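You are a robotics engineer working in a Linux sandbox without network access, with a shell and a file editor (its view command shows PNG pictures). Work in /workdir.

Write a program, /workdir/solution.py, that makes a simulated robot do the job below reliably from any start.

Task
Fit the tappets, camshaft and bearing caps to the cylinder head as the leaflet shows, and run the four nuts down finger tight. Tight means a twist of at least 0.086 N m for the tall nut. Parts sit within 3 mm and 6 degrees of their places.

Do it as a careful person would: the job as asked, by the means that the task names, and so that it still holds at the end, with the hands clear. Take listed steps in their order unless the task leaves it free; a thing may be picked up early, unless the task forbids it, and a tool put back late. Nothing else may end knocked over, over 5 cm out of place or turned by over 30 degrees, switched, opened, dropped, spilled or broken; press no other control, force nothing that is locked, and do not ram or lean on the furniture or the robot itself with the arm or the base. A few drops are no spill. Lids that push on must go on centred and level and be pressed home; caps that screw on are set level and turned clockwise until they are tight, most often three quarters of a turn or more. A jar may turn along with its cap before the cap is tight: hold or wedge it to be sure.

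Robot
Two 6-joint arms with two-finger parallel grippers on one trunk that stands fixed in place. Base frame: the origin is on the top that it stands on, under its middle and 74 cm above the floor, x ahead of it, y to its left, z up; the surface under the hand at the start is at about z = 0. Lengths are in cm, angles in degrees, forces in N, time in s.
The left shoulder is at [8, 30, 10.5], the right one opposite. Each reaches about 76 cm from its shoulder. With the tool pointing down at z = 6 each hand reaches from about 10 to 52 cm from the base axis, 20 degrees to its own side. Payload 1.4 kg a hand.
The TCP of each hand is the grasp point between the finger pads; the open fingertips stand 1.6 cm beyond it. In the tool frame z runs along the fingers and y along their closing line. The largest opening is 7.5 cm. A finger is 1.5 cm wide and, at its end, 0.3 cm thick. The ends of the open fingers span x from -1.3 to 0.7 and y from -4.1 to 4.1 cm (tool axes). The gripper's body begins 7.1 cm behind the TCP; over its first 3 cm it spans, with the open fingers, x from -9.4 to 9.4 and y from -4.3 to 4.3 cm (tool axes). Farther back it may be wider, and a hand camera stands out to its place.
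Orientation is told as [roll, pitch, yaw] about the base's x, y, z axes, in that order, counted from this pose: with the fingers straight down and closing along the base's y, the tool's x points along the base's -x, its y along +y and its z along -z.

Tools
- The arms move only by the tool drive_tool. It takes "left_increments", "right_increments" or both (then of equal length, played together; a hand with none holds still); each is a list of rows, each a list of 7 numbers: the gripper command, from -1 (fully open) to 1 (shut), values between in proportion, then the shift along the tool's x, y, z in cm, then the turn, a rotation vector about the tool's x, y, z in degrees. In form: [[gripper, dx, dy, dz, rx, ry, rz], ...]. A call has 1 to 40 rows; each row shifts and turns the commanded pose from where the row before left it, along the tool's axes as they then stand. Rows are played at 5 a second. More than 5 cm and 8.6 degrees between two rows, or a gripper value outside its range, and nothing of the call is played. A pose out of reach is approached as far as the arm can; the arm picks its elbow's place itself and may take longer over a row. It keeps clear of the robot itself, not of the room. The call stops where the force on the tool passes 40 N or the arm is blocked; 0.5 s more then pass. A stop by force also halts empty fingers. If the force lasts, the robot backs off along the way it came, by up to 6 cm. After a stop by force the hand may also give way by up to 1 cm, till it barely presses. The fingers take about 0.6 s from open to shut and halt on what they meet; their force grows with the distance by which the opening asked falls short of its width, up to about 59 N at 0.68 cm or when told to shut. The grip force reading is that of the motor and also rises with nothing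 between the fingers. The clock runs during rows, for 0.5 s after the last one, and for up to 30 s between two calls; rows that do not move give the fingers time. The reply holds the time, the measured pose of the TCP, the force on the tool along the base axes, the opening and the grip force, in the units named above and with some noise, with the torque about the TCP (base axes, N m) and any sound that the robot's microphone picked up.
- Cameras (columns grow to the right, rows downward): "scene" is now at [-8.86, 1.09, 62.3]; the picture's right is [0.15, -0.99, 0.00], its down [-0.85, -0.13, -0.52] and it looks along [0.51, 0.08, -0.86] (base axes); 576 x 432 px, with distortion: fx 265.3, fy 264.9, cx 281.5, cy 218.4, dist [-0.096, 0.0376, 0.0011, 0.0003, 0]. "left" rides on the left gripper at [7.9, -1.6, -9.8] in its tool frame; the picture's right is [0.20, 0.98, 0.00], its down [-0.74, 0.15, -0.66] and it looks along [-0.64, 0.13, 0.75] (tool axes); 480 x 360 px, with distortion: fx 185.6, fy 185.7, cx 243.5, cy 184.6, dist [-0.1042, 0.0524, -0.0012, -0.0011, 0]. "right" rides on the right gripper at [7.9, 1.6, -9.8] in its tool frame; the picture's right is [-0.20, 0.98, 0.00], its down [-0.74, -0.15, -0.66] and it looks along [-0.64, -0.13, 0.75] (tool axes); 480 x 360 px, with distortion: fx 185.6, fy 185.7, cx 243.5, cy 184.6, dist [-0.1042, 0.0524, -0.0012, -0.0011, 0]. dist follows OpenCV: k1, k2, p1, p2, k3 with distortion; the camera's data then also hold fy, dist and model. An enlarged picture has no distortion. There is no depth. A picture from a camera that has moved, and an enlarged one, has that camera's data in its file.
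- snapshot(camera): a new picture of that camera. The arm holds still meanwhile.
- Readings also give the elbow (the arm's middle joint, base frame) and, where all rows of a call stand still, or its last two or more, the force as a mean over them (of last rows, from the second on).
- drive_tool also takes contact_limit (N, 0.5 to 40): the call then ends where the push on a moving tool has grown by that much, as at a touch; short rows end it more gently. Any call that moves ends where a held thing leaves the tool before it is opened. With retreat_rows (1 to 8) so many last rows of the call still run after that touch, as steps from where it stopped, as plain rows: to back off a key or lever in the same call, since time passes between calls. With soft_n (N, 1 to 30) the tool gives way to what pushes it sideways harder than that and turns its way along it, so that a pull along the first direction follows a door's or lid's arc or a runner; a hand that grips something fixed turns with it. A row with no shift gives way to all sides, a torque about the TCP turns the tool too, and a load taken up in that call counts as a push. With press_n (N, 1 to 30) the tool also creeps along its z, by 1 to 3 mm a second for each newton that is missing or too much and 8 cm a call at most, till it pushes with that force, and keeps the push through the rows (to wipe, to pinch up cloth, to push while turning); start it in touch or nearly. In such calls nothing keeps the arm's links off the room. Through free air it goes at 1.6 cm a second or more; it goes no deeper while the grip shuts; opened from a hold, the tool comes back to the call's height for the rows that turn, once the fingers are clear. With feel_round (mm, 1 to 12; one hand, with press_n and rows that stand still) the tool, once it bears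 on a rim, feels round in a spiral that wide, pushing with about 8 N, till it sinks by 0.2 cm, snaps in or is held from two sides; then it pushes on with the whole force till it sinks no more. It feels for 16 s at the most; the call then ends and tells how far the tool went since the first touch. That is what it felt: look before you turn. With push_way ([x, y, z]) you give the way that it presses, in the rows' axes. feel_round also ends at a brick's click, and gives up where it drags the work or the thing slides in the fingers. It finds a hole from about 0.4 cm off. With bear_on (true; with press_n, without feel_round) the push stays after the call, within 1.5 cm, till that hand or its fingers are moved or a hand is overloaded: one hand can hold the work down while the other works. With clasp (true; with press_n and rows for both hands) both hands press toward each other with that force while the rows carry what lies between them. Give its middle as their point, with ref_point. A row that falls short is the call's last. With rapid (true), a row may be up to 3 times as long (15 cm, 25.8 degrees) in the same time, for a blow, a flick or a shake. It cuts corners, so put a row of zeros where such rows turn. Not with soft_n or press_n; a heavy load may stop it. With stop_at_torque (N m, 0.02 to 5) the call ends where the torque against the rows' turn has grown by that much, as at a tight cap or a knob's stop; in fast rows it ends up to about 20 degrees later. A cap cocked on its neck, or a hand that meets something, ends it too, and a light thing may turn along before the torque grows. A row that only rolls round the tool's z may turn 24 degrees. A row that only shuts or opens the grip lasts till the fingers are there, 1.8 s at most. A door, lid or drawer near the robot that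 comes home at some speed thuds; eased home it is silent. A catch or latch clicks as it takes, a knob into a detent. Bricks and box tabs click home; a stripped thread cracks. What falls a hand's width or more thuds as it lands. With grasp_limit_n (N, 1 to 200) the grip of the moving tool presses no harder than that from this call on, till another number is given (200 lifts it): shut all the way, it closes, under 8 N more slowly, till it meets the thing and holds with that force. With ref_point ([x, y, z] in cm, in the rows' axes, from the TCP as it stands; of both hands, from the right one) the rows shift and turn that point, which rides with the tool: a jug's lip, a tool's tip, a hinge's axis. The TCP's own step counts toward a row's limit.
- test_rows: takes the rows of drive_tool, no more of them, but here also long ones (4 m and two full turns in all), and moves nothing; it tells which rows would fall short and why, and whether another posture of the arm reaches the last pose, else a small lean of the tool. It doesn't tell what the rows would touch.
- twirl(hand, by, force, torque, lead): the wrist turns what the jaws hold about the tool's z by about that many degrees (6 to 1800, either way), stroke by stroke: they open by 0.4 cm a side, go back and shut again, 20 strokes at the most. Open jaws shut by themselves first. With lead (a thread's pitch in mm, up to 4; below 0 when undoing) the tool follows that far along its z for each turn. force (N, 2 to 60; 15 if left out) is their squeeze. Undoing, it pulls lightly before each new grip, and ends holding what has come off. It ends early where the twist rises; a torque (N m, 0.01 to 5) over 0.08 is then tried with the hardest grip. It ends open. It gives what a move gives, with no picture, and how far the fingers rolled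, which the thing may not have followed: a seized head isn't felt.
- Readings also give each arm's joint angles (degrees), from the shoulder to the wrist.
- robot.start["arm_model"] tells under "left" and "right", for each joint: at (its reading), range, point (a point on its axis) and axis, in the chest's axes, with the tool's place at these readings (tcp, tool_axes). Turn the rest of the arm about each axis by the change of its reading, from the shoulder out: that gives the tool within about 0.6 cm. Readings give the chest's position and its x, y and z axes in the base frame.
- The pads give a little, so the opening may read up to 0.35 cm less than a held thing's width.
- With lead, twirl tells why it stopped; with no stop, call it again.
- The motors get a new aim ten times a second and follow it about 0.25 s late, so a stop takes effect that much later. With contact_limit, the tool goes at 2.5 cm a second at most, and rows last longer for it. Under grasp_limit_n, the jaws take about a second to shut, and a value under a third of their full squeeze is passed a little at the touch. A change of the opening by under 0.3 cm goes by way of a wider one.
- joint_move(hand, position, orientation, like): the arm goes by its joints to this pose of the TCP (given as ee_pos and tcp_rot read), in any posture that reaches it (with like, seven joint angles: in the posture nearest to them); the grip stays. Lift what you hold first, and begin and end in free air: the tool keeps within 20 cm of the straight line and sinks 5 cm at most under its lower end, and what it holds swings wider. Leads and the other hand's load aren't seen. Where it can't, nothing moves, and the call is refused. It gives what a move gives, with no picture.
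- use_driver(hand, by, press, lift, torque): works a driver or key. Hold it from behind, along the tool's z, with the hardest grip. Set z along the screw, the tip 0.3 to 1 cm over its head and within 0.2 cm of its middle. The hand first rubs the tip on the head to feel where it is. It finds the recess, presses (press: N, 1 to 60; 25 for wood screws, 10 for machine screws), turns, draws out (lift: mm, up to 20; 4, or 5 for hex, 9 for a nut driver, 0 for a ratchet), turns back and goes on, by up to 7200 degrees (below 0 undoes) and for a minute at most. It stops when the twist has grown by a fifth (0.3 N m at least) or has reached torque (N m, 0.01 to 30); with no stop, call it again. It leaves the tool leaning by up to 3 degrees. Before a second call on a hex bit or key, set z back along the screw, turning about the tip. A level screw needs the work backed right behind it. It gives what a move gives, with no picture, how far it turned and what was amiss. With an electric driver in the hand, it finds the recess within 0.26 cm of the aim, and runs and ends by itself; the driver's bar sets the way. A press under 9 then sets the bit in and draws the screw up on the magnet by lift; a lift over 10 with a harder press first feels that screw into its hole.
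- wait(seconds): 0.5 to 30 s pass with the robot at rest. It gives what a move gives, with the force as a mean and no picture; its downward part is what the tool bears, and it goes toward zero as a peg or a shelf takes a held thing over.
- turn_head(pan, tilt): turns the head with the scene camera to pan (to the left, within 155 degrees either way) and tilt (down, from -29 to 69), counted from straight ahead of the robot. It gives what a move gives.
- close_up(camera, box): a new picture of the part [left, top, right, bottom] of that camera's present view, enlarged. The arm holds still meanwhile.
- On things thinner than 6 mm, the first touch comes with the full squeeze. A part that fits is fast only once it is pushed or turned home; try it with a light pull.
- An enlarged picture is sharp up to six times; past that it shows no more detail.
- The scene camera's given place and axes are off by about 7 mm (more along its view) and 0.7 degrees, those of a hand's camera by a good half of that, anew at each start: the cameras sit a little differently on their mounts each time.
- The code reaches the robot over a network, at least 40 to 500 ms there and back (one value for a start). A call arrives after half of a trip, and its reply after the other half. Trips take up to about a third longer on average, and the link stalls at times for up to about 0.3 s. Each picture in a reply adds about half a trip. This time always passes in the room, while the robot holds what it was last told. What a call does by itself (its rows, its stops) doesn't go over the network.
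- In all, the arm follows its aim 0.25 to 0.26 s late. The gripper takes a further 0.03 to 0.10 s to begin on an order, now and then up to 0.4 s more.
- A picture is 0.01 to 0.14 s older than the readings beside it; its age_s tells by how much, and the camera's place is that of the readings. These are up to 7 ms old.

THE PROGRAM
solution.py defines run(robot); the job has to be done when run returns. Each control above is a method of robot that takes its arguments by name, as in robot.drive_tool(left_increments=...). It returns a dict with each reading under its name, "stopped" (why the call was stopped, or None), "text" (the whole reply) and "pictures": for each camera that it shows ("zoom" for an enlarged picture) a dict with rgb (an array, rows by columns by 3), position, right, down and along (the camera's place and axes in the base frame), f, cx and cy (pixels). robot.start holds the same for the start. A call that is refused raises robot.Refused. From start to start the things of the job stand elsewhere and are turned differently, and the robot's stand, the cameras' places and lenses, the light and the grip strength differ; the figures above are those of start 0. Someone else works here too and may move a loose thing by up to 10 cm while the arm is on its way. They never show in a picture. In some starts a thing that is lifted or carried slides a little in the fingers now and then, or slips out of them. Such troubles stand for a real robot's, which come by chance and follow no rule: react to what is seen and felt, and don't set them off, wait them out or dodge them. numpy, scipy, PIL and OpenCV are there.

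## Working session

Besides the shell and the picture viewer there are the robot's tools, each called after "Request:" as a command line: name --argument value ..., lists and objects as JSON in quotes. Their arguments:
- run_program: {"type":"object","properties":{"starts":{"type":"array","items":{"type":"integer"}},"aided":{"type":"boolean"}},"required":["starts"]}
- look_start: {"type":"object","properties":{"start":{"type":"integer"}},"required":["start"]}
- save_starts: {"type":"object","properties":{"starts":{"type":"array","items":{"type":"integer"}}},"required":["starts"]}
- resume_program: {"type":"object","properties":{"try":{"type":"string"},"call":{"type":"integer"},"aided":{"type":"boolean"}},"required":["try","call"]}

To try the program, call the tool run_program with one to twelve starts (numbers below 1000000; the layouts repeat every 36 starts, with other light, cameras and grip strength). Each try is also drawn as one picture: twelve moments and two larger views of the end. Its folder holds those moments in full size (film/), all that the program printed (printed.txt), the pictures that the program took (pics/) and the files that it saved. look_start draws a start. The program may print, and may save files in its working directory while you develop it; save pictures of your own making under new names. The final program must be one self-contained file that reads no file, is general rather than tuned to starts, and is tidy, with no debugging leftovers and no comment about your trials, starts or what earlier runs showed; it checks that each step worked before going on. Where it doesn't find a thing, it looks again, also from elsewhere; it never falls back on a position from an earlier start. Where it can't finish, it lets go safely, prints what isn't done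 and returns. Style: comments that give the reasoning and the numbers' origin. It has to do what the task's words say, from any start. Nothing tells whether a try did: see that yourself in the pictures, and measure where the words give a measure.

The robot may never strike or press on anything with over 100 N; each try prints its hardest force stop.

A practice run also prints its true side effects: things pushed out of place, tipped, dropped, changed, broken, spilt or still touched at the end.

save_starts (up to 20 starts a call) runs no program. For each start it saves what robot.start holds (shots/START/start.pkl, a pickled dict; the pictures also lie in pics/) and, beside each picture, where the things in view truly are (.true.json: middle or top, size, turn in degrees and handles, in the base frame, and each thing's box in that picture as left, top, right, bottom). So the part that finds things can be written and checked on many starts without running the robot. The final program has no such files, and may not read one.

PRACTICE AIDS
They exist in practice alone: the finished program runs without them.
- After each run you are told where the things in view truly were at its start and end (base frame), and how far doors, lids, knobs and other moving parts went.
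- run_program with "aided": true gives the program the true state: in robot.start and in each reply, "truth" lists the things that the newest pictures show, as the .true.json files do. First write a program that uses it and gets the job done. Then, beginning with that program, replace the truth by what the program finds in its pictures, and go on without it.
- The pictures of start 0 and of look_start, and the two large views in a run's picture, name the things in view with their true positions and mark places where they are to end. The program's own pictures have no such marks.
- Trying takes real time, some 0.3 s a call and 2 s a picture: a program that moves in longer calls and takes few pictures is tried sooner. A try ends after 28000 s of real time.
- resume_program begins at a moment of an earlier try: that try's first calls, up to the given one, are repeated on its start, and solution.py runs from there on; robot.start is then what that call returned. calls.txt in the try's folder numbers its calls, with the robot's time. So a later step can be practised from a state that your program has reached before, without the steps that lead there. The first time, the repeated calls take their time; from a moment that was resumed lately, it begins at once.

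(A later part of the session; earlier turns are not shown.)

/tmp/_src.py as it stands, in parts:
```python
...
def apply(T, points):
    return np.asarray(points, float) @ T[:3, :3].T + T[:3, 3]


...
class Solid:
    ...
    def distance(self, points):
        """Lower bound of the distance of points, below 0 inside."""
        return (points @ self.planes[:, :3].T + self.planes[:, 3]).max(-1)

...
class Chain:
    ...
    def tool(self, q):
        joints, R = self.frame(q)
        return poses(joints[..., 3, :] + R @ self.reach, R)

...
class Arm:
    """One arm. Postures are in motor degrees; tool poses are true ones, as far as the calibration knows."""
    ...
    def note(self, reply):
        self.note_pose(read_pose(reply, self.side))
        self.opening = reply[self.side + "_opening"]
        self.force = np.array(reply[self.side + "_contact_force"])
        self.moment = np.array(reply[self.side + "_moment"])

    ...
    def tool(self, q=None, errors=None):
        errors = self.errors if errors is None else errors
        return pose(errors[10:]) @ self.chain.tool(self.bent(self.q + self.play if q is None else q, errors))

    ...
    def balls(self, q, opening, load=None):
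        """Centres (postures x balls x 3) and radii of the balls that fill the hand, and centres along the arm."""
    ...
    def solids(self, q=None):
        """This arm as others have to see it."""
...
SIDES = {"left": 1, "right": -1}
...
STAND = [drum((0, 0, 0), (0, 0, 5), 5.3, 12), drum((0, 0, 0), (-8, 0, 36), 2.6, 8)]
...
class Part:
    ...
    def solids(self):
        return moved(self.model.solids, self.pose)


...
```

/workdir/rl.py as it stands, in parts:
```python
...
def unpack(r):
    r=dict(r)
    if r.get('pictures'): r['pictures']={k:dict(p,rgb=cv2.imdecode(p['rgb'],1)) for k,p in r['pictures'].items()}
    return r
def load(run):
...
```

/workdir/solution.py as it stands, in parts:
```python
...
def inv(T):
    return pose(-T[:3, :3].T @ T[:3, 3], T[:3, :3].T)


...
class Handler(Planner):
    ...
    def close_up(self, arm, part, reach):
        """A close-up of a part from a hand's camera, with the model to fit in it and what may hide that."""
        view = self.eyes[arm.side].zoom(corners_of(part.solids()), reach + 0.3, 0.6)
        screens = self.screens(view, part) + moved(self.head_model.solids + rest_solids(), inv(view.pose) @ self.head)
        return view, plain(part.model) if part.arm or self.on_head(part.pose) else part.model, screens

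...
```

View /workdir/v/a.png

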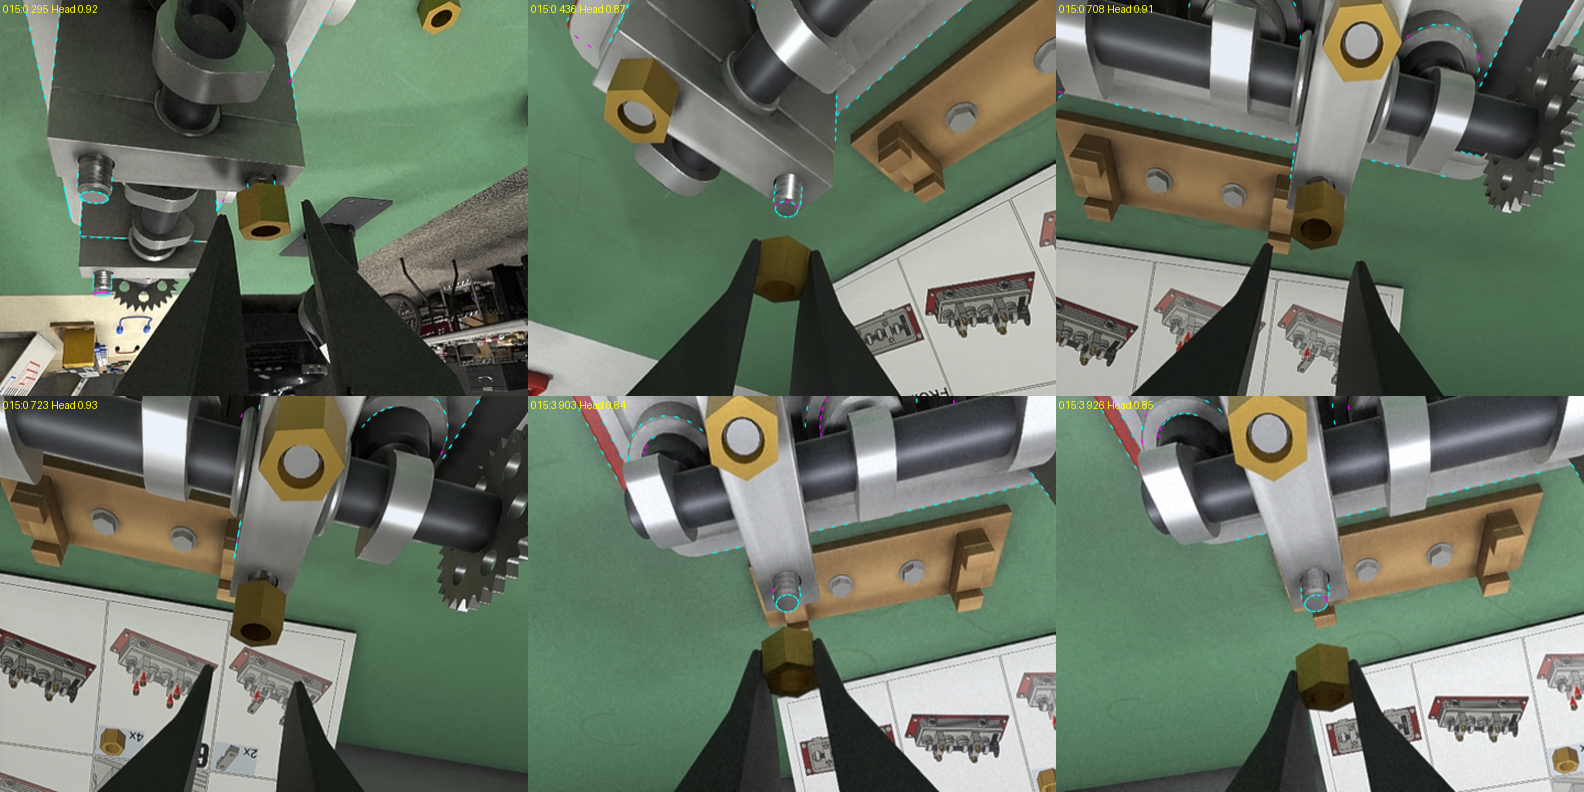

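```bash
cd /workdir && cut -c1-190 runs/015_start10/printed.txt | grep -v "sees \(large\|small\|nut\|cap\|Head\)" | sed -n '1,/viewpoint/p' | head -40;  cut -c1-190 runs/015_start10/printed.txt | sed -n '/move camshaft/,/TROUBLE/p' | head -70
```

```text
     7 scene sees Leaflet  0.97 170 
     38 scene sees camshaft  0.33 362 
     51 scene sees camshaft  0.74 211 
51 t70 survey: missing [] head [ 30.96   5.26] 0.22 cpu 15.75 
      cap [ 15.54   1.50   0.81] yaw -84 tilt 0 (array([-0.06, -0.10, -0.09]), -84.0, 0)
      cap [ 49.30  26.38   0.82] yaw -100 tilt 0 (array([-0.30, -0.02, -0.08]), 80.0, 0)
      large tappet [ 12.40 -21.93   1.29] yaw 90 tilt 0 (array([-0.00, -0.13, -0.01]), 109.0, 0)
      small tappet [ 19.71  16.77   1.29] yaw 90 tilt 0 (array([-0.19, -0.13, -0.01]), 122.0, 0)
      nut [ 24.40  30.91   0.70] yaw 125 tilt 0 (array([-0.20, -0.09,  0.00]), 124.0, 0)
      nut [ 13.74  13.53   0.71] yaw 139 tilt 0 (array([-0.16, -0.07,  0.01]), -40.0, 0)
      nut [48.74 -9.14  0.70] yaw 108 tilt 0 (array([-0.16,  0.06,  0.00]), -11.0, 0)
      small tappet [41.54 -8.05  1.25] yaw 90 tilt 0 (array([-0.16, -0.05, -0.05]), 142.0, 0)
      nut [ 36.49 -18.76   0.71] yaw 151 tilt 0 (array([-0.11, -0.06,  0.01]), 152.0, 0)
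      large tappet [ 34.30  48.53   1.29] yaw 90 tilt 0 (array([-0.40, -0.17, -0.01]), 174.0, 0)
      camshaft [ 38.80  12.61   2.02] yaw -88 tilt 26 (array([-0.10,  0.31, -0.18]), 92.0, 25)
51 t70 move large tappet left 4.47 [34.30 48.53 -0.01] the large tappet at 2.4 cm lean 8.00 [ 33.00  22.00  99.00  53.00  93.00   2.00] [-40.00  17.00  92.00  66.00  95.00  19.00] 
   57 down err [-0.04  0.03 -0.00] [ 0.08  0.08 -0.03] F [ 1.00  2.00  2.00] op 4.5 0.0
   58 shut err [-0.06  0.04 -0.08] [-0.20  0.18  0.08] F [ 0.00  0.00  3.00] op 2.76 54.0
   59 lifted  F [ 4.00  1.00 -2.00] op 2.76 54.4
   69 hover err [-0.09 -0.00 -0.27] [ 0.26  0.27  0.25] F [ 2.00 -2.00  0.00] op 2.76 54.1
   71 peck err [-0.05 -0.03 -0.79] [ 0.28 -0.01  0.20] F [ 2.00 -1.00  1.00] op 2.76 54.0
   71 seat err [-0.05 -0.03  0.01] [ 0.28 -0.01  0.20] F [ 2.00 -1.00  1.00] op 2.76 54.0
75 t103    seat off [-0.04  0.01 -0.05] [-0.27  0.51 -0.00] [('large b', [31.0, 7.7, 7.3], 84.0, 0)]
75 t103 move large tappet left 5.01 [ 12.39 -21.93  -0.01] the large tappet at -2.4 cm lean 30.00 [-79.00  40.00  74.00  41.00 105.00  23.00] [-45.00   4.00 111.00  38.00  92.00  -1.00] 
   79 !! ["left hand out of reach, approached as far as the arm can: row 3 (row 3: the arm would meet the robot's body; short by 0.9 cm and 0.0 degrees)"]
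Setback: the hand met something at the large tappet.
79 t110 TROUBLE at ['step', 'fit_next', 'bring', 'pick'] [('left', array([ 12.55, -21.17,   6.01])), ('right', array([ 26.20, -37.59,  17.07]))] 
82 t117 move large tappet left 5.25 [ 12.16 -22.06   0.21] the large tappet at -2.4 cm lean 38.00 [-77.00  34.00  88.00  26.00 109.00  22.00] [-45.00  -3.00 121.00  26.00  92.00  -1.00] 
   88 !! ["left hand out of reach, approached as far as the arm can: row 2 (row 2: the arm would meet the robot's body; short by 0.4 cm and 0.0 degrees)"]
Setback: the hand met something at the large tappet.
88 t121 TROUBLE at ['step', 'fit_next', 'bring', 'pick'] [('left', array([ 12.68, -21.10,   4.24])), ('right', array([ 26.20, -37.59,  17.07]))] 
   90 !! ["left hand out of reach, approached as far as the arm can: row 4 (row 4: the arm would meet the robot's body; short by 0.7 cm and 1.0 degrees)"]
91 t126 move large tappet left 5.37 [ 12.15 -22.01   0.17] the large tappet at -2.4 cm lean 38.00 [-77.00  33.00  88.00  25.00 110.00  21.00] [-45.00  -3.00 121.00  26.00  92.00  -1.00] 
   97 !! ["left hand out of reach, approached as far as the arm can: row 2 (row 2: the arm would meet the robot's body; short by 1.1 cm and 1.0 degrees)"]
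Setback: the hand met something at the large tappet.
97 t131 TROUBLE at ['step', 'fit_next', 'bring', 'pick'] [('left', array([ 12.65, -21.54,   4.81])), ('right', array([ 26.20, -37.59,  17.07]))] 
   99 !! ["left hand out of reach, approached as far as the arm can: row 4 (row 4: the arm would meet the robot's body; short by 1.0 cm and 1.0 degrees)"]
99 t134 move large tappet left 5.76 [ 12.03 -22.00   0.16] the large tappet at -2.4 cm lean 30.00 [-77.00  42.00  70.00  47.00 113.00  38.00] [-39.00   9.00 103.00  50.00 115.00  46.00] 
   101 !! ["left hand out of reach, approached as far as the arm can: row 1 (row 1: the arm would meet the robot's body; short by 0.5 cm and 5.0 degrees)"]
Setback: the left arm was stopped on its way.
191 t240 move camshaft left 9.97 [ 38.76  13.61   1.94] [ 29.04 -20.25   1.95] lean 42.90 [-19.00  34.00  83.00  71.00 117.00  68.00] [-57.00  43.00  74.00  31.00 107.00 -37.00] 
     194 left sees camshaft  0.73 299 [ 0.20  0.02  0.10] [ 0.44 -3.18 -0.00]
     196 left sees camshaft  0.76 279 [-0.03 -0.13 -0.09] [-0.07  0.03  0.12]
   197 down err [-0.10 -0.55  3.26] [-0.81 -2.87  0.22] F [ 7.00 -1.00 17.00] op 3.38 1.1
   198 shut err [-1.64 -0.51  3.69] [ 2.57 -3.51 -1.88] F [ 4.00 -1.00 18.00] op 0.0 41.8
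Setback: the fingers did not get the camshaft.
198 t249 TROUBLE at ['step', 'fit_next', 'bring', 'pick'] [('left', array([ 37.17,  13.82,   6.31])), ('right', array([ 26.17, -37.77,  16.87]))] 
201 t254 move camshaft left 6.92 [ 38.59  13.70   1.87] the camshaft lean 42.90 [ -18.00   33.00   84.00   76.00   94.00 -104.00] [-57.00  -8.00 128.00  24.00  71.00  46.00] 
     204 left sees camshaft  0.65 215 [ 0.05 -0.07  0.04] [-0.20  0.36  0.16]
     206 left sees camshaft  0.66 217 [-0.08  0.07 -0.11] [-0.02  0.02 -0.16]
   207 down err [ 1.33  0.36  1.22] [ 3.74 -0.37  2.59] F [  1.00   3.00  24.00] op 2.59 1.0
   208 shut err [ 0.27  0.45  1.37] [ 1.24 -0.13  3.19] F [-1.00  3.00 25.00] op 0.0 40.7
Setback: the fingers did not get the camshaft.
208 t269 TROUBLE at ['step', 'fit_next', 'bring', 'pick'] [('left', array([ 39.13,  13.80,   4.21])), ('right', array([ 26.17, -37.77,  16.87]))] 
212 t276 move camshaft left 7.16 [ 38.64  13.70   1.82] the camshaft lean 42.90 [ -18.00   34.00   84.00   77.00   94.00 -107.00] [-57.00  -8.00 128.00  24.00  71.00  46.00] 
     215 left sees camshaft  0.65 254 [ 0.26  0.09  0.30] [ 0.06  2.12  0.91]
     217 left sees camshaft  0.65 215 [-0.03 -0.07 -0.01] [ 0.01  0.01 -0.07]
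   218 down err [-0.02 -0.10  0.40] [ 0.32  0.14  0.05] F [ 1.00 -0.00  3.00] op 2.6 0.0
   219 shut err [ 0.15 -0.09  0.36] [ 0.53  0.23 -0.62] F [-2.00  0.00  2.00] op 1.73 54.0
   220 lifted  F [ -2.00   0.00 -10.00] op 1.72 54.4
     221 left sees camshaft held 0.48 185 [ 0.18  0.42 -0.33] [ 2.03 -0.65  1.18]
     223 left sees camshaft held 0.50 189 [-0.09  0.22 -0.00] [ 0.27  0.52  0.87]
     224 left sees Head  0.75 173 [ 0.01 -0.05  0.02] [-0.66  0.21  0.35]
     226 left sees Head  0.78 171 [-0.10 -0.11  0.03] [-0.67  0.40  0.23]
   230 hover err [ 0.06  0.08  0.09] [-0.41  0.32  0.19] F [ 1.00  1.00 -0.00] op 1.72 54.1
   233 peck err [ 0.57 -0.18 -0.30] [-2.79 -0.17  0.49] F [-0.00 -0.00  3.00] op 1.7 53.7
   236 seat err [ 0.78 -0.24  0.76] [-5.14 -0.46  0.35] F [-6.00 -0.00 10.00] op 1.7 53.9
     240 left sees Head  0.67 165 [-0.05  0.00  0.03] [-0.72  0.33  0.38]
     241 left sees camshaft  0.44 184 [ 0.14 -0.11 -0.01] [-0.54 -2.79 -0.11]
Setback: a camshaft is not where it should be.
241 t315 TROUBLE at ['step', 'fit_next', 'bring', 'check_seat', 'seen_on_head', 'locate'] [('left', array([ 29.98,   5.50,  12.25])), ('right', array([ 26.17, -37.77,  16.87]))] 
```

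```bash
cd /workdir && python3 rl.py 015:10 51 194 196 204 206 217 221 223 241; cut -c1-190 runs/015_start10/printed.txt | sed -n '/^99 t134/,/move camshaft/p' | grep -v sees | head -40; python3 - <<'E'
from rl import *
c,f=load('015:10')
for n in (51,194,196,204,206,215,217,221,241):
    print(n,[(t['centre'],t['yaw'],t['tilt']) for t in c[n][2]['truth'] if t['name']=='camshaft'])
E
```

```text
99 t134 move large tappet left 5.76 [ 12.03 -22.00   0.16] the large tappet at -2.4 cm lean 30.00 [-77.00  42.00  70.00  47.00 113.00  38.00] [-39.00   9.00 103.00  50.00 115.00  46.00] 
   101 !! ["left hand out of reach, approached as far as the arm can: row 1 (row 1: the arm would meet the robot's body; short by 0.5 cm and 5.0 degrees)"]
Setback: the left arm was stopped on its way.
101 t135 TROUBLE at ['step', 'fit_next', 'bring', 'pick', 'travel'] [('left', array([ 12.38, -20.89,   6.52])), ('right', array([ 26.20, -37.59,  17.07]))] 
   102 !! ["left hand out of reach, approached as far as the arm can: row 4 (row 4: the arm would meet the robot's body; short by 0.4 cm and 1.0 degrees)"]
103 t140 move large tappet left 5.51 [ 12.03 -22.00   0.16] the large tappet at -2.4 cm lean 38.00 [-80.00  32.00  92.00  21.00  99.00   7.00] [-41.00  -2.00 120.00  28.00 103.00  14.00] 
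   109 !! ["left hand out of reach, approached as far as the arm can: row 1 (row 1: the arm would meet the robot's body; short by 0.7 cm and 1.0 degrees)"]
Setback: the hand met something at the large tappet.
109 t144 TROUBLE at ['step', 'fit_next', 'bring', 'pick'] [('left', array([ 11.91, -22.05,   7.19])), ('right', array([ 26.20, -37.59,  17.07]))] 
   111 !! ["left hand out of reach, approached as far as the arm can: row 8 (row 8: the arm would meet the robot's body; short by 1.0 cm and 1.0 degrees)"]
112 t150 move large tappet left 5.41 [ 12.14 -22.02   0.08] the large tappet at -2.4 cm lean 30.00 [-79.00  39.00  76.00  39.00 106.00  22.00] [-43.00   4.00 110.00  39.00 101.00  14.00] 
   116 !! ["left hand out of reach, approached as far as the arm can: row 2 (row 2: the arm would meet the robot's body; short by 0.9 cm and 0.0 degrees)"]
Setback: the hand met something at the large tappet.
116 t154 TROUBLE at ['step', 'fit_next', 'bring', 'pick'] [('left', array([ 11.90, -21.57,   7.41])), ('right', array([ 26.20, -37.59,  17.07]))] 
119 t161 move large tappet left 5.72 [ 12.02 -22.10   0.21] the large tappet at -2.4 cm lean 38.00 [-75.00  37.00  82.00  34.00 119.00  37.00] [-36.00   6.00 110.00  42.00 122.00  47.00] 
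   125 down err [ 0.05 -0.24  0.69] [-0.64 -0.74  0.29] F [ 1.00 -3.00  3.00] op 4.45 0.1
   126 shut err [ 0.05 -0.22  0.61] [-0.58 -0.64  0.24] F [-1.00  1.00  2.00] op 2.77 53.8
   127 lifted  F [-0.00  1.00 -5.00] op 2.77 53.8
   137 hover err [-0.08 -0.09  0.09] [ 0.16 -0.15 -0.05] F [ 1.00  0.00  1.00] op 2.77 53.5
   138 peck err [-0.14 -0.03 -0.78] [ 0.17  0.14 -0.05] F [ 2.00  0.00  2.00] op 2.77 54.0
   139 seat err [-0.15 -0.02 -0.00] [ 0.27  0.14 -0.05] F [ 1.00 -1.00  2.00] op 2.77 53.8
143 t185    seat off [-0.08 -0.00 -0.05] [-0.06  0.43 -0.00] [('large b', [31.0, 2.9, 7.3], -177.0, 0)]
143 t185 move small tappet right 4.43 [41.53 -8.05 -0.05] the small tappet at -9.6 cm lean 15.00 [32.00 30.00 87.00 48.00 90.00 -1.00] [46.00 15.00 94.00 56.00 90.00 -2.00] 
   150 down err [-0.19  0.02 -0.09] [ 0.03  0.38  0.23] F [-1.00  0.00  2.00] op 4.0 0.1
   151 shut err [-0.13  0.05 -0.13] [ 0.06  0.28  0.23] F [ 0.00  1.00  3.00] op 2.26 54.2
   152 lifted  F [-1.00  0.00 -2.00] op 2.26 54.4
   162 hover err [ 0.01 -0.00  0.12] [ 0.00  0.19  0.07] F [-1.00  1.00  2.00] op 2.26 54.0
   163 peck err [ 0.04  0.02 -0.73] [-0.01  0.19  0.02] F [ 0.00  0.00  2.00] op 2.26 54.5
   163 seat err [ 0.04  0.02 -0.03] [-0.01  0.19  0.02] F [ 0.00  0.00  2.00] op 2.26 54.5
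167 t213    seat off [-0.00  0.01 -0.11] [ 0.20  0.44  0.00] [('small b', [31.0, -4.3, 7.3], 158.0, 0)]
167 t213 move small tappet left 4.56 [19.71 16.77 -0.01] the small tappet at 9.6 cm lean 8.00 [-39.00 -10.00 137.00  49.00  91.00  -9.00] [-30.00   8.00 103.00  64.00  94.00  14.00] 
   174 down err [-0.03 -0.00 -0.05] [ 0.14 -0.01  0.03] F [ 0.00 -0.00  3.00] op 3.97 0.0
   175 shut err [-0.08  0.03 -0.13] [ 0.11  0.28  0.03] F [ 0.00  1.00  2.00] op 2.27 53.9
   176 lifted  F [ 0.00  1.00 -4.00] op 2.27 53.6
   186 hover err [ 0.01 -0.13 -0.08] [ 0.33 -0.14  0.09] F [-0.00  1.00  2.00] op 2.27 54.0
   187 peck err [-0.09 -0.07 -0.61] [ 0.39  0.07  0.09] F [ 1.00  0.00  1.00] op 2.27 53.6
   187 seat err [-0.09 -0.07  0.09] [ 0.39  0.07  0.09] F [ 1.00  0.00  1.00] op 2.27 53.6
191 t240    seat off [-0.03 -0.01 -0.07] [-0.28  0.02 -0.00] [('small b', [31.0, 14.9, 7.3], 108.0, 0)]
191 t240 move camshaft left 9.97 [ 38.76  13.61   1.94] [ 29.04 -20.25   1.95] lean 42.90 [-19.00  34.00  83.00  71.00 117.00  68.00] [-57.00  43.00  74.00  31.00 107.00 -37.00] 
51 [([38.9, 12.3, 2.2], 92.0, 25)]
194 [([38.9, 12.3, 2.2], 92.0, 25)]
196 [([38.9, 12.3, 2.2], 92.0, 25)]
204 [([38.9, 12.3, 2.2], 92.0, 25)]
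206 [([38.9, 12.3, 2.2], 92.0, 25)]
215 [([38.7, 12.3, 2.2], 93.0, 27)]
217 [([38.7, 12.3, 2.2], 93.0, 27)]
221 [([38.7, 12.3, 5.5], 92.0, 28)]
241 [([31.0, 5.6, 10.4], -90.0, 19)]
```

View /workdir/v/a.png

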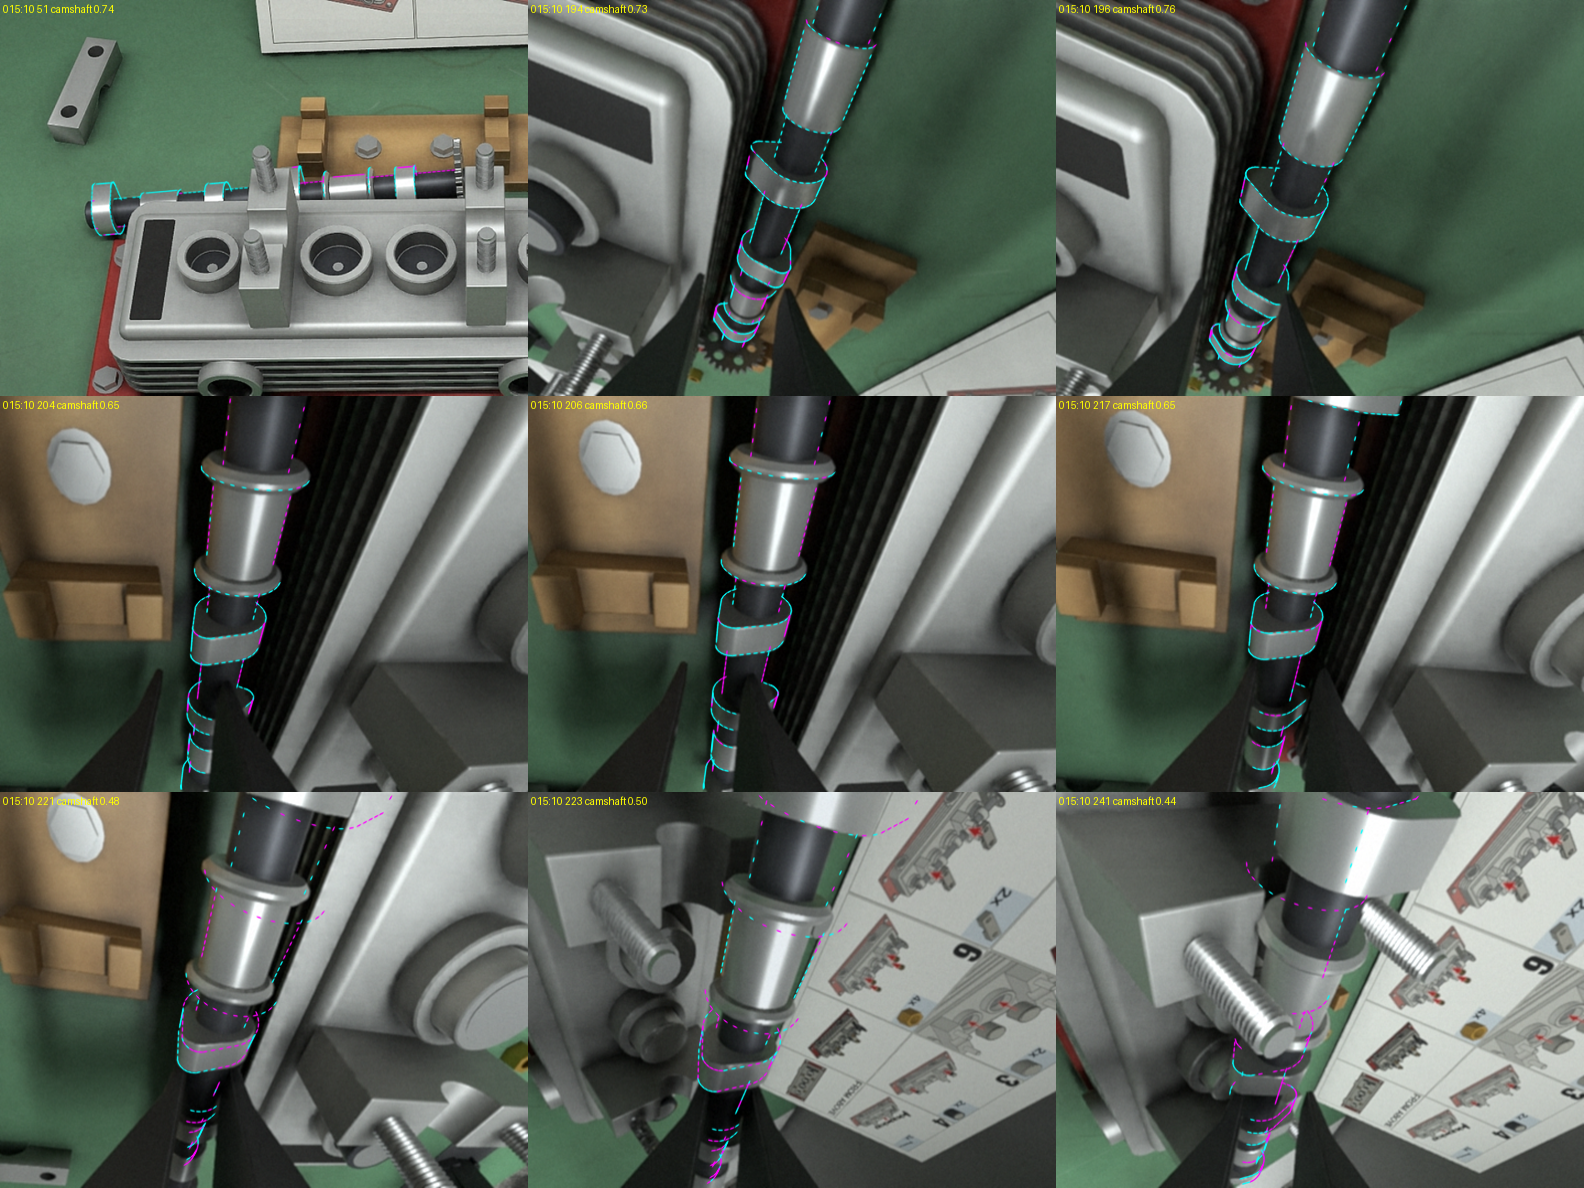

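```bash
cd /workdir && python3 - <<'E'
from rl import *
c,f=load('015:0')
for n in range(411,420): print(n,c[n][0],{k:(np.array(v).shape if isinstance(v,list) else v) for k,v in c[n][1].items()})
R=np.array(c[415][1]['right_increments']); print(R.round(2)); print(R[2:].mean(0).round(4).tolist())
print(c[415][2]['text'])
row=(R[2:].mean(0)); ang=np.linalg.norm(row[4:]); row=row/ang
open('solution.py','w').write('''
import numpy as np
from scipy.spatial.transform import Rotation
ROW=np.array(%r)
def run(robot):
    def R(r): return Rotation.from_euler('xyz',r['right_tcp_rot'],degrees=True)
    r0=robot.start; tot=0
    def step(deg,g,**kw):
        nonlocal tot
        tot+=deg
        n=max(1,int(abs(deg)/6)+1)
        r=robot.drive_tool(right_increments=[[g,*(ROW*deg/n)]]*n+[[g,0,0,0,0,0,0]]*3,**kw)
        z=robot.close_up(camera='right',box=[200,150,280,210])
        t=[(t['centre'][2],t['yaw']) for t in z['truth'] if 'nut' in t['name'] and t['centre'][2]>10]
        print(tot,'turned %%.1f'%%-np.degrees((R(r)*R(r0).inv()).as_rotvec()[2]),r['right_moment'],r['right_contact_force'],r['right_opening'],r['right_finger_force'],t,[l for l in r['text'].split('\\n') if l and not l.startswith(('time_s','left_','right_','chest','head pan'))],flush=True)
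    for i in range(22): step(2,1)
    step(0,0.3); step(-24,0.3); step(0,1,grasp_limit_n=200)
    for i in range(16): step(2,1)
    step(0,0.3)
'''%row[1:].tolist())
E
```

```text
411 close_up {'camera': 'right', 'box': (4,)}
412 drive_tool {'right_increments': (2, 7)}
413 drive_tool {'right_increments': (5, 7)}
414 drive_tool {'right_increments': (4, 7), 'grasp_limit_n': 15.0}
415 drive_tool {'right_increments': (15, 7), 'stop_at_torque': 0.15}
416 drive_tool {'right_increments': (2, 7)}
417 drive_tool {'right_increments': (2, 7)}
418 drive_tool {'right_increments': (9, 7)}
419 drive_tool {'right_increments': (9, 7)}
[[ 1.   -0.4   0.27  0.11  2.78  0.17  7.62]
 [ 1.    0.02  0.07 -0.03  3.03  0.19  7.5 ]
 [ 1.    0.02  0.07 -0.03  3.02  0.19  7.49]
 [ 1.    0.02  0.07 -0.03  3.01  0.19  7.48]
 [ 1.    0.02  0.08 -0.03  3.    0.19  7.47]
 [ 1.    0.02  0.08 -0.03  3.    0.19  7.46]
 [ 1.    0.02  0.08 -0.03  2.99  0.2   7.45]
 [ 1.    0.03  0.08 -0.03  2.98  0.2   7.44]
 [ 1.    0.01  0.08  0.03  2.97  0.33  7.42]
 [ 1.   -0.04  0.1   0.27  3.05  0.92  7.34]
 [ 1.    0.03  0.08 -0.02  2.98  0.21  7.39]
 [ 1.    0.03  0.08 -0.01  2.98  0.21  7.38]
 [ 1.    0.04  0.08 -0.01  2.98  0.21  7.36]
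 [ 1.    0.04  0.08 -0.    2.98  0.21  7.35]
 [ 1.    0.04  0.08  0.    2.97  0.2   7.34]]
[1.0, 0.0217, 0.0797, 0.0064, 2.9943, 0.2635, 7.4139]
time_s: 746.0
left_ee_pos: [25.72, 37.21, 16.8]
left_tcp_rot: [-0.2, -24.9, 20.1]
left_contact_force: [0.1, -0.2, -1.6]
left_moment: [0.03, 0.0, 0.04]
left_opening: 2.94
left_finger_force: 0.1
left_joint angles: [-20.3, -26.0, 0.0, 115.5, 65.6, 89.7, -0.2]
left_elbow: [-3.01, 26.71, 34.21]
right_ee_pos: [28.66, -0.18, 14.32]
right_tcp_rot: [-4.6, -21.9, 111.2]
right_contact_force: [-2.0, -2.3, 0.0]
right_moment: [0.04, -0.11, -0.1]
right_opening: 1.65
right_finger_force: 15.9
right_joint angles: [51.0, 13.6, 0.0, 84.9, 66.2, 73.6, -57.1]
right_elbow: [11.19, -23.59, 36.21]
right joints allow a turn about the tool's z of: [180.0, -60.0]
chest position: [0.0, -0.0, 10.52]
chest axes: [[1.0, 0.0, 0.0], [0.0, 1.0, 0.0], [0.0, 0.0, 1.0]]
head pan, tilt: [0.1, 60.0]
stopped in row 3 (right hand): the torque grew by the amount asked; the commanded pose is now the measured one
```

Request:
resume_program --try "015_start0" --call 414 --aided true

```text
start 0: the program ran to its end; ended at 836 s after 84 calls; force stops 0; side effects: none; picture: runs/016_start0/film.png
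truly, at the start (base frame, cm): small black tappet middle [30.5, -31.6, 1.3], turned 115.0 degrees; large bright tappet middle [40.4, -19.7, 1.3], turned 8.0 degrees; small black tappet middle [45.5, 30.3, 1.3], turned -165.0 degrees; bearing cap middle [16.4, 13.5, 0.9], turned 9.0 degrees; bearing cap middle [44.7, -34.1, 0.9], turned -100.0 degrees; camshaft middle [44.0, 5.7, 3.7], turned -90.0 degrees; tall nut middle [33.2, 26.0, 0.7], turned 112.0 degrees; tall nut middle [21.5, 31.1, 0.7], turned -91.0 degrees; tall nut middle [37.2, -14.6, 0.7], turned -3.0 degrees; tall nut middle [17.3, -1.7, 0.7], turned 81.0 degrees; leaflet middle [61.8, 1.2, 13.3], turned -87.0 degrees
truly, at the end (base frame, cm): small black tappet middle [31.0, -4.3, 7.3], turned 160.0 degrees; large bright tappet middle [31.0, 2.9, 7.3], turned 37.0 degrees; large bright tappet middle [31.0, 7.7, 7.3], turned 124.0 degrees; small black tappet middle [31.0, 14.9, 7.3], turned 150.0 degrees; bearing cap middle [31.0, 11.3, 10.9], turned 90.0 degrees; bearing cap middle [31.0, -0.8, 10.9], turned -90.0 degrees; camshaft middle [31.0, 6.7, 10.0], turned -90.0 degrees; tall nut middle [33.2, 26.0, 0.7], turned 112.0 degrees; tall nut middle [21.5, 31.1, 0.7], turned -91.0 degrees; tall nut middle [28.2, -0.7, 12.5], turned -12.0 degrees; tall nut middle [17.3, -1.7, 0.7], turned 81.0 degrees; leaflet middle [61.8, 1.2, 13.3], turned -87.0 degrees
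nts allow a turn about the tool's z of: [180.0, -60.0]"]
22 turned 20.2 [-0.19, 0.12, 0.18] [-2.4, -2.8, 0.1] 1.57 58.9 [(12.5, 10.0)] ["right joints allow a turn about the tool's z of: [180.0, -60.0]"]
24 turned 21.8 [-0.07, 0.15, 0.35] [0.6, -2.1, 0.4] 1.57 58.8 [(12.5, 9.0)] ["right joints allow a turn about the tool's z of: [170.0, -70.0]"]
26 turned 23.4 [-0.14, 0.02, 0.45] [-2.1, -2.1, -0.5] 1.57 58.7 [(12.5, 8.0)] ["right joints allow a turn about the tool's z of: [170.0, -70.0]"]
28 turned 25.3 [0.0, -0.05, 0.38] [2.3, 1.8, 3.1] 1.57 58.6 [(12.5, 6.0)] ["right joints allow a turn about the tool's z of: [170.0, -70.0]"]
30 turned 26.9 [0.05, 0.02, 0.43] [3.4, 1.4, 2.6] 1.57 59.0 [(12.5, 5.0)] ["right joints allow a turn about the tool's z of: [170.0, -70.0]"]
32 turned 29.0 [0.01, -0.1, 0.44] [0.6, 0.2, 1.1] 1.57 58.8 [(12.5, 3.0)] ["right joints allow a turn about the tool's z of: [170.0, -70.0]"]
34 turned 30.6 [-0.07, -0.15, 0.47] [2.4, 3.0, 3.4] 1.57 58.9 [(12.5, 2.0)] ["right joints allow a turn about the tool's z of: [160.0, -80.0]"]
36 turned 32.7 [-0.01, 0.13, 0.52] [4.6, 2.3, 3.9] 1.57 59.4 [(12.5, 0.0)] ["right joints allow a turn about the tool's z of: [160.0, -80.0]"]
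38 turned 34.4 [0.05, 0.13, 0.58] [1.7, 0.0, 1.9] 1.57 59.0 [(12.5, -2.0)] ["right joints allow a turn about the tool's z of: [160.0, -80.0]"]
40 turned 36.4 [-0.08, 0.12, 0.58] [3.6, 2.0, 4.5] 1.57 59.2 [(12.5, -4.0)] ["right joints allow a turn about the tool's z of: [160.0, -80.0]"]
42 turned 37.9 [0.08, 0.02, 0.65] [3.9, 1.8, 4.1] 1.61 59.1 [(12.5, -5.0)] ["right joints allow a turn about the tool's z of: [150.0, -90.0]"]
44 turned 39.5 [-0.05, 0.02, 0.69] [3.0, 1.4, 3.9] 1.61 58.9 [(12.5, -6.0)] ["right joints allow a turn about the tool's z of: [150.0, -90.0]"]
46 turned 41.4 [-0.11, 0.06, 0.7] [2.9, 0.4, 3.5] 1.61 58.5 [(12.5, -7.0)] ["right joints allow a turn about the tool's z of: [150.0, -90.0]"]
48 turned 43.4 [-0.05, 0.02, 0.74] [3.0, 1.2, 3.6] 1.61 58.8 [(12.5, -9.0)] ["right joints allow a turn about the tool's z of: [150.0, -90.0]"]
50 turned 45.2 [0.0, 0.0, 0.71] [2.3, 0.0, 2.6] 1.61 58.9 [(12.5, -10.0)] ["right joints allow a turn about the tool's z of: [150.0, -90.0]"]
52 turned 46.9 [-0.04, 0.05, 0.74] [4.1, 0.5, 3.4] 1.61 58.6 [(12.5, -12.0)] ["right joints allow a turn about the tool's z of: [140.0, -100.0]"]
52 turned 50.9 [-0.05, 0.06, 0.09] [0.6, 0.5, 1.6] 2.62 0.1 [(12.5, -12.0)] ["right joints allow a turn about the tool's z of: [140.0, -100.0]"]
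```

```bash
cd /workdir; sed 's/"right joints allow[^"]*"//' runs/016_start0/printed.txt
```

```text
2 turned 1.0 [-0.13, 0.01, 0.09] [3.2, 2.0, 1.3] 1.65 15.6 [(12.5, 30.0)] []
4 turned 2.9 [-0.01, 0.01, 0.07] [3.1, 3.0, 1.9] 1.65 16.0 [(12.5, 28.0)] []
6 turned 4.6 [0.04, 0.04, 0.13] [1.3, 0.2, 0.6] 1.65 15.7 [(12.5, 26.0)] []
8 turned 6.6 [-0.04, 0.09, 0.15] [3.4, 2.9, 2.5] 1.65 15.0 [(12.5, 24.0)] []
10 turned 8.6 [-0.04, 0.0, 0.14] [3.8, 3.2, 3.1] 1.65 16.1 [(12.5, 23.0)] []
12 turned 10.5 [-0.05, 0.05, 0.14] [4.2, 2.9, 1.9] 1.65 16.0 [(12.5, 21.0)] []
14 turned 12.3 [-0.07, 0.03, 0.16] [3.1, 3.3, 1.4] 1.65 15.9 [(12.5, 19.0)] []
16 turned 14.3 [0.03, 0.05, 0.22] [2.1, 2.8, 1.4] 1.65 16.0 [(12.5, 18.0)] []
18 turned 16.1 [0.05, 0.02, 0.2] [3.3, 3.1, 1.0] 1.65 16.1 [(12.5, 16.0)] []
20 turned 18.4 [0.05, 0.05, 0.16] [-0.5, 0.4, 0.5] 1.65 15.3 [(12.5, 14.0)] []
22 turned 20.2 [0.09, 0.2, 0.3] [4.4, 3.5, 3.0] 1.65 16.0 [(12.5, 13.0)] []
24 turned 22.2 [-0.05, 0.03, 0.19] [3.7, 3.0, 3.1] 1.68 17.3 [(12.5, 12.0)] []
26 turned 24.0 [-0.1, -0.03, 0.27] [2.0, 1.3, 0.4] 1.68 18.5 [(12.5, 12.0)] []
28 turned 26.0 [-0.01, 0.05, 0.25] [4.2, 3.8, 2.2] 1.71 19.1 [(12.5, 12.0)] []
30 turned 28.1 [-0.07, 0.04, 0.24] [3.5, 4.3, 2.4] 1.71 18.7 [(12.5, 11.0)] []
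32 turned 30.0 [-0.04, 0.12, 0.26] [0.3, -0.2, -0.3] 1.75 19.3 [(12.5, 11.0)] []
34 turned 32.3 [-0.04, 0.08, 0.23] [3.2, 2.4, 2.6] 1.78 19.0 [(12.5, 11.0)] []
36 turned 34.2 [-0.06, 0.12, 0.24] [3.4, 3.5, 2.6] 1.78 19.5 [(12.5, 11.0)] []
38 turned 35.9 [-0.06, 0.1, 0.22] [3.1, 1.9, 2.0] 1.78 18.3 [(12.5, 10.0)] []
40 turned 38.0 [-0.07, 0.02, 0.17] [4.1, 2.9, 3.0] 1.82 19.1 [(12.5, 10.0)] []
42 turned 40.3 [-0.04, 0.04, 0.19] [1.1, 0.5, 0.2] 1.85 17.8 [(12.5, 10.0)] []
44 turned 42.4 [-0.02, 0.12, 0.21] [3.1, 2.4, 2.7] 1.85 18.4 [(12.5, 10.0)] []
44 turned 43.1 [-0.01, 0.03, 0.11] [1.2, 1.9, 1.7] 2.66 0.0 [(12.5, 10.0)] []
20 turned 20.1 [0.02, -0.02, -0.01] [-3.4, -2.8, -3.3] 2.66 0.0 [(12.5, 10.0)] []
20 turned 20.0 [0.03, -0.12, -0.06] [-3.6, -2.7, 0.9] 1.57 59.4 [(12.5, 10.0)] []
22 turned 20.2 [-0.19, 0.12, 0.18] [-2.4, -2.8, 0.1] 1.57 58.9 [(12.5, 10.0)] []
24 turned 21.8 [-0.07, 0.15, 0.35] [0.6, -2.1, 0.4] 1.57 58.8 [(12.5, 9.0)] []
26 turned 23.4 [-0.14, 0.02, 0.45] [-2.1, -2.1, -0.5] 1.57 58.7 [(12.5, 8.0)] []
28 turned 25.3 [0.0, -0.05, 0.38] [2.3, 1.8, 3.1] 1.57 58.6 [(12.5, 6.0)] []
30 turned 26.9 [0.05, 0.02, 0.43] [3.4, 1.4, 2.6] 1.57 59.0 [(12.5, 5.0)] []
32 turned 29.0 [0.01, -0.1, 0.44] [0.6, 0.2, 1.1] 1.57 58.8 [(12.5, 3.0)] []
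34 turned 30.6 [-0.07, -0.15, 0.47] [2.4, 3.0, 3.4] 1.57 58.9 [(12.5, 2.0)] []
36 turned 32.7 [-0.01, 0.13, 0.52] [4.6, 2.3, 3.9] 1.57 59.4 [(12.5, 0.0)] []
38 turned 34.4 [0.05, 0.13, 0.58] [1.7, 0.0, 1.9] 1.57 59.0 [(12.5, -2.0)] []
40 turned 36.4 [-0.08, 0.12, 0.58] [3.6, 2.0, 4.5] 1.57 59.2 [(12.5, -4.0)] []
42 turned 37.9 [0.08, 0.02, 0.65] [3.9, 1.8, 4.1] 1.61 59.1 [(12.5, -5.0)] []
44 turned 39.5 [-0.05, 0.02, 0.69] [3.0, 1.4, 3.9] 1.61 58.9 [(12.5, -6.0)] []
46 turned 41.4 [-0.11, 0.06, 0.7] [2.9, 0.4, 3.5] 1.61 58.5 [(12.5, -7.0)] []
48 turned 43.4 [-0.05, 0.02, 0.74] [3.0, 1.2, 3.6] 1.61 58.8 [(12.5, -9.0)] []
50 turned 45.2 [0.0, 0.0, 0.71] [2.3, 0.0, 2.6] 1.61 58.9 [(12.5, -10.0)] []
52 turned 46.9 [-0.04, 0.05, 0.74] [4.1, 0.5, 3.4] 1.61 58.6 [(12.5, -12.0)] []
52 turned 50.9 [-0.05, 0.06, 0.09] [0.6, 0.5, 1.6] 2.62 0.1 [(12.5, -12.0)] []
```

```bash
cd /workdir && python3 rl.py x1.1 015:0 195 223 253 015:3 268 294 319; python3 - <<'E'
from rl import *
c,f=load('015:10')
start=unpack(c[0][2])
class R: pass
r=R(); r.start=start
A={s:Arm(r,s) for s in SIDES}
for n in (79,88,90,97,99,101,102,109,111,116,123,125,126):
    if 'time_s' not in c[n][2] or c[n][0]!='drive_tool': continue
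    for a in A.values(): a.note(c[n][2])
    a=A['left']; hand,radii,links=a.balls(a.q,a.opening); S=A['right'].solids()
    out=[]
    for i,s in enumerate(S[:3]):
        d=s.distance(hand[0])-radii; k=d.argmin(); out.append((i,round(d[k],1),apply(inv(a.tool()),hand[0,k]).round(1).tolist(),hand[0,k].round(1).tolist()))
    print(n,[l[-45:] for l in c[n][2]['text'].split('\n') if 'reach' in l],out[:2],'pole',[round((s.distance(links[0])-3.8).min(),1) for s in STAND[:2]])
E
```

```text
79 ["obot's body; short by 0.9 cm and 0.0 degrees)"] [(0, np.float64(2.3), [-6.8, -3.7, -5.5], [9.3, -22.0, 14.3]), (1, np.float64(3.3), [-6.8, -3.7, -5.5], [9.3, -22.0, 14.3])] pole [np.float64(13.9), np.float64(11.0)]
88 ["obot's body; short by 0.4 cm and 0.0 degrees)"] [(0, np.float64(3.7), [-6.7, -3.4, -5.5], [9.8, -20.7, 12.8]), (1, np.float64(4.7), [-6.7, -3.4, -5.5], [9.8, -20.7, 12.8])] pole [np.float64(11.7), np.float64(11.8)]
90 ["obot's body; short by 0.7 cm and 1.0 degrees)"] [(0, np.float64(3.8), [-6.7, -3.4, -5.5], [9.6, -20.5, 13.5]), (1, np.float64(4.8), [-6.7, -3.4, -5.5], [9.6, -20.5, 13.5])] pole [np.float64(12.1), np.float64(11.8)]
97 ["obot's body; short by 1.1 cm and 1.0 degrees)"] [(0, np.float64(3.5), [-6.7, -3.4, -5.5], [9.8, -20.9, 13.3]), (1, np.float64(4.5), [-6.7, -3.4, -5.5], [9.8, -20.9, 13.3])] pole [np.float64(11.8), np.float64(11.8)]
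99 ["obot's body; short by 1.0 cm and 1.0 degrees)"] [(0, np.float64(3.7), [-6.7, -3.5, -5.5], [9.6, -20.6, 15.2]), (1, np.float64(4.7), [-6.7, -3.5, -5.5], [9.6, -20.6, 15.2])] pole [np.float64(13.6), np.float64(12.0)]
101 ["obot's body; short by 0.5 cm and 5.0 degrees)"] [(0, np.float64(3.6), [-6.7, -3.5, -5.5], [9.6, -20.7, 15.1]), (1, np.float64(4.7), [-6.7, -3.5, -5.5], [9.6, -20.7, 15.1])] pole [np.float64(13.6), np.float64(12.0)]
102 ["obot's body; short by 0.4 cm and 1.0 degrees)"] [(0, np.float64(3.6), [-6.8, -3.6, -5.5], [9.5, -20.6, 14.4]), (1, np.float64(4.6), [-6.8, -3.6, -5.5], [9.5, -20.6, 14.4])] pole [np.float64(13.0), np.float64(11.8)]
109 ["obot's body; short by 0.7 cm and 1.0 degrees)"] [(0, np.float64(2.4), [-6.8, -3.7, -5.5], [9.7, -22.0, 15.7]), (1, np.float64(3.4), [-6.8, -3.7, -5.5], [9.7, -22.0, 15.7])] pole [np.float64(13.6), np.float64(10.5)]
111 ["obot's body; short by 1.0 cm and 1.0 degrees)"] [(0, np.float64(2.9), [-6.8, -3.7, -5.5], [9.9, -21.5, 15.0]), (1, np.float64(3.9), [-6.8, -3.7, -5.5], [9.9, -21.5, 15.0])] pole [np.float64(13.6), np.float64(10.8)]
116 ["obot's body; short by 0.9 cm and 0.0 degrees)"] [(0, np.float64(2.1), [-6.7, -3.4, -5.5], [8.9, -22.0, 15.8]), (1, np.float64(3.1), [-6.7, -3.4, -5.5], [8.9, -22.0, 15.8])] pole [np.float64(14.1), np.float64(10.7)]
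123 [] [(0, np.float64(4.5), [-6.7, -3.5, -5.6], [9.9, -19.8, 13.7]), (1, np.float64(5.3), [-5.3, 3.4, -4.3], [15.9, -23.0, 11.5])] pole [np.float64(13.7), np.float64(12.6)]
125 [] [(0, np.float64(4.5), [-6.7, -3.5, -5.5], [9.9, -19.8, 12.3]), (1, np.float64(4.9), [-5.3, 3.4, -4.3], [15.9, -23.0, 10.1])] pole [np.float64(13.6), np.float64(12.4)]
126 [] [(0, np.float64(4.4), [-6.7, -2.6, -5.5], [10.7, -20.3, 12.2]), (1, np.float64(4.8), [-6.7, 2.8, -5.6], [15.4, -23.0, 11.9])] pole [np.float64(13.6), np.float64(12.4)]
```

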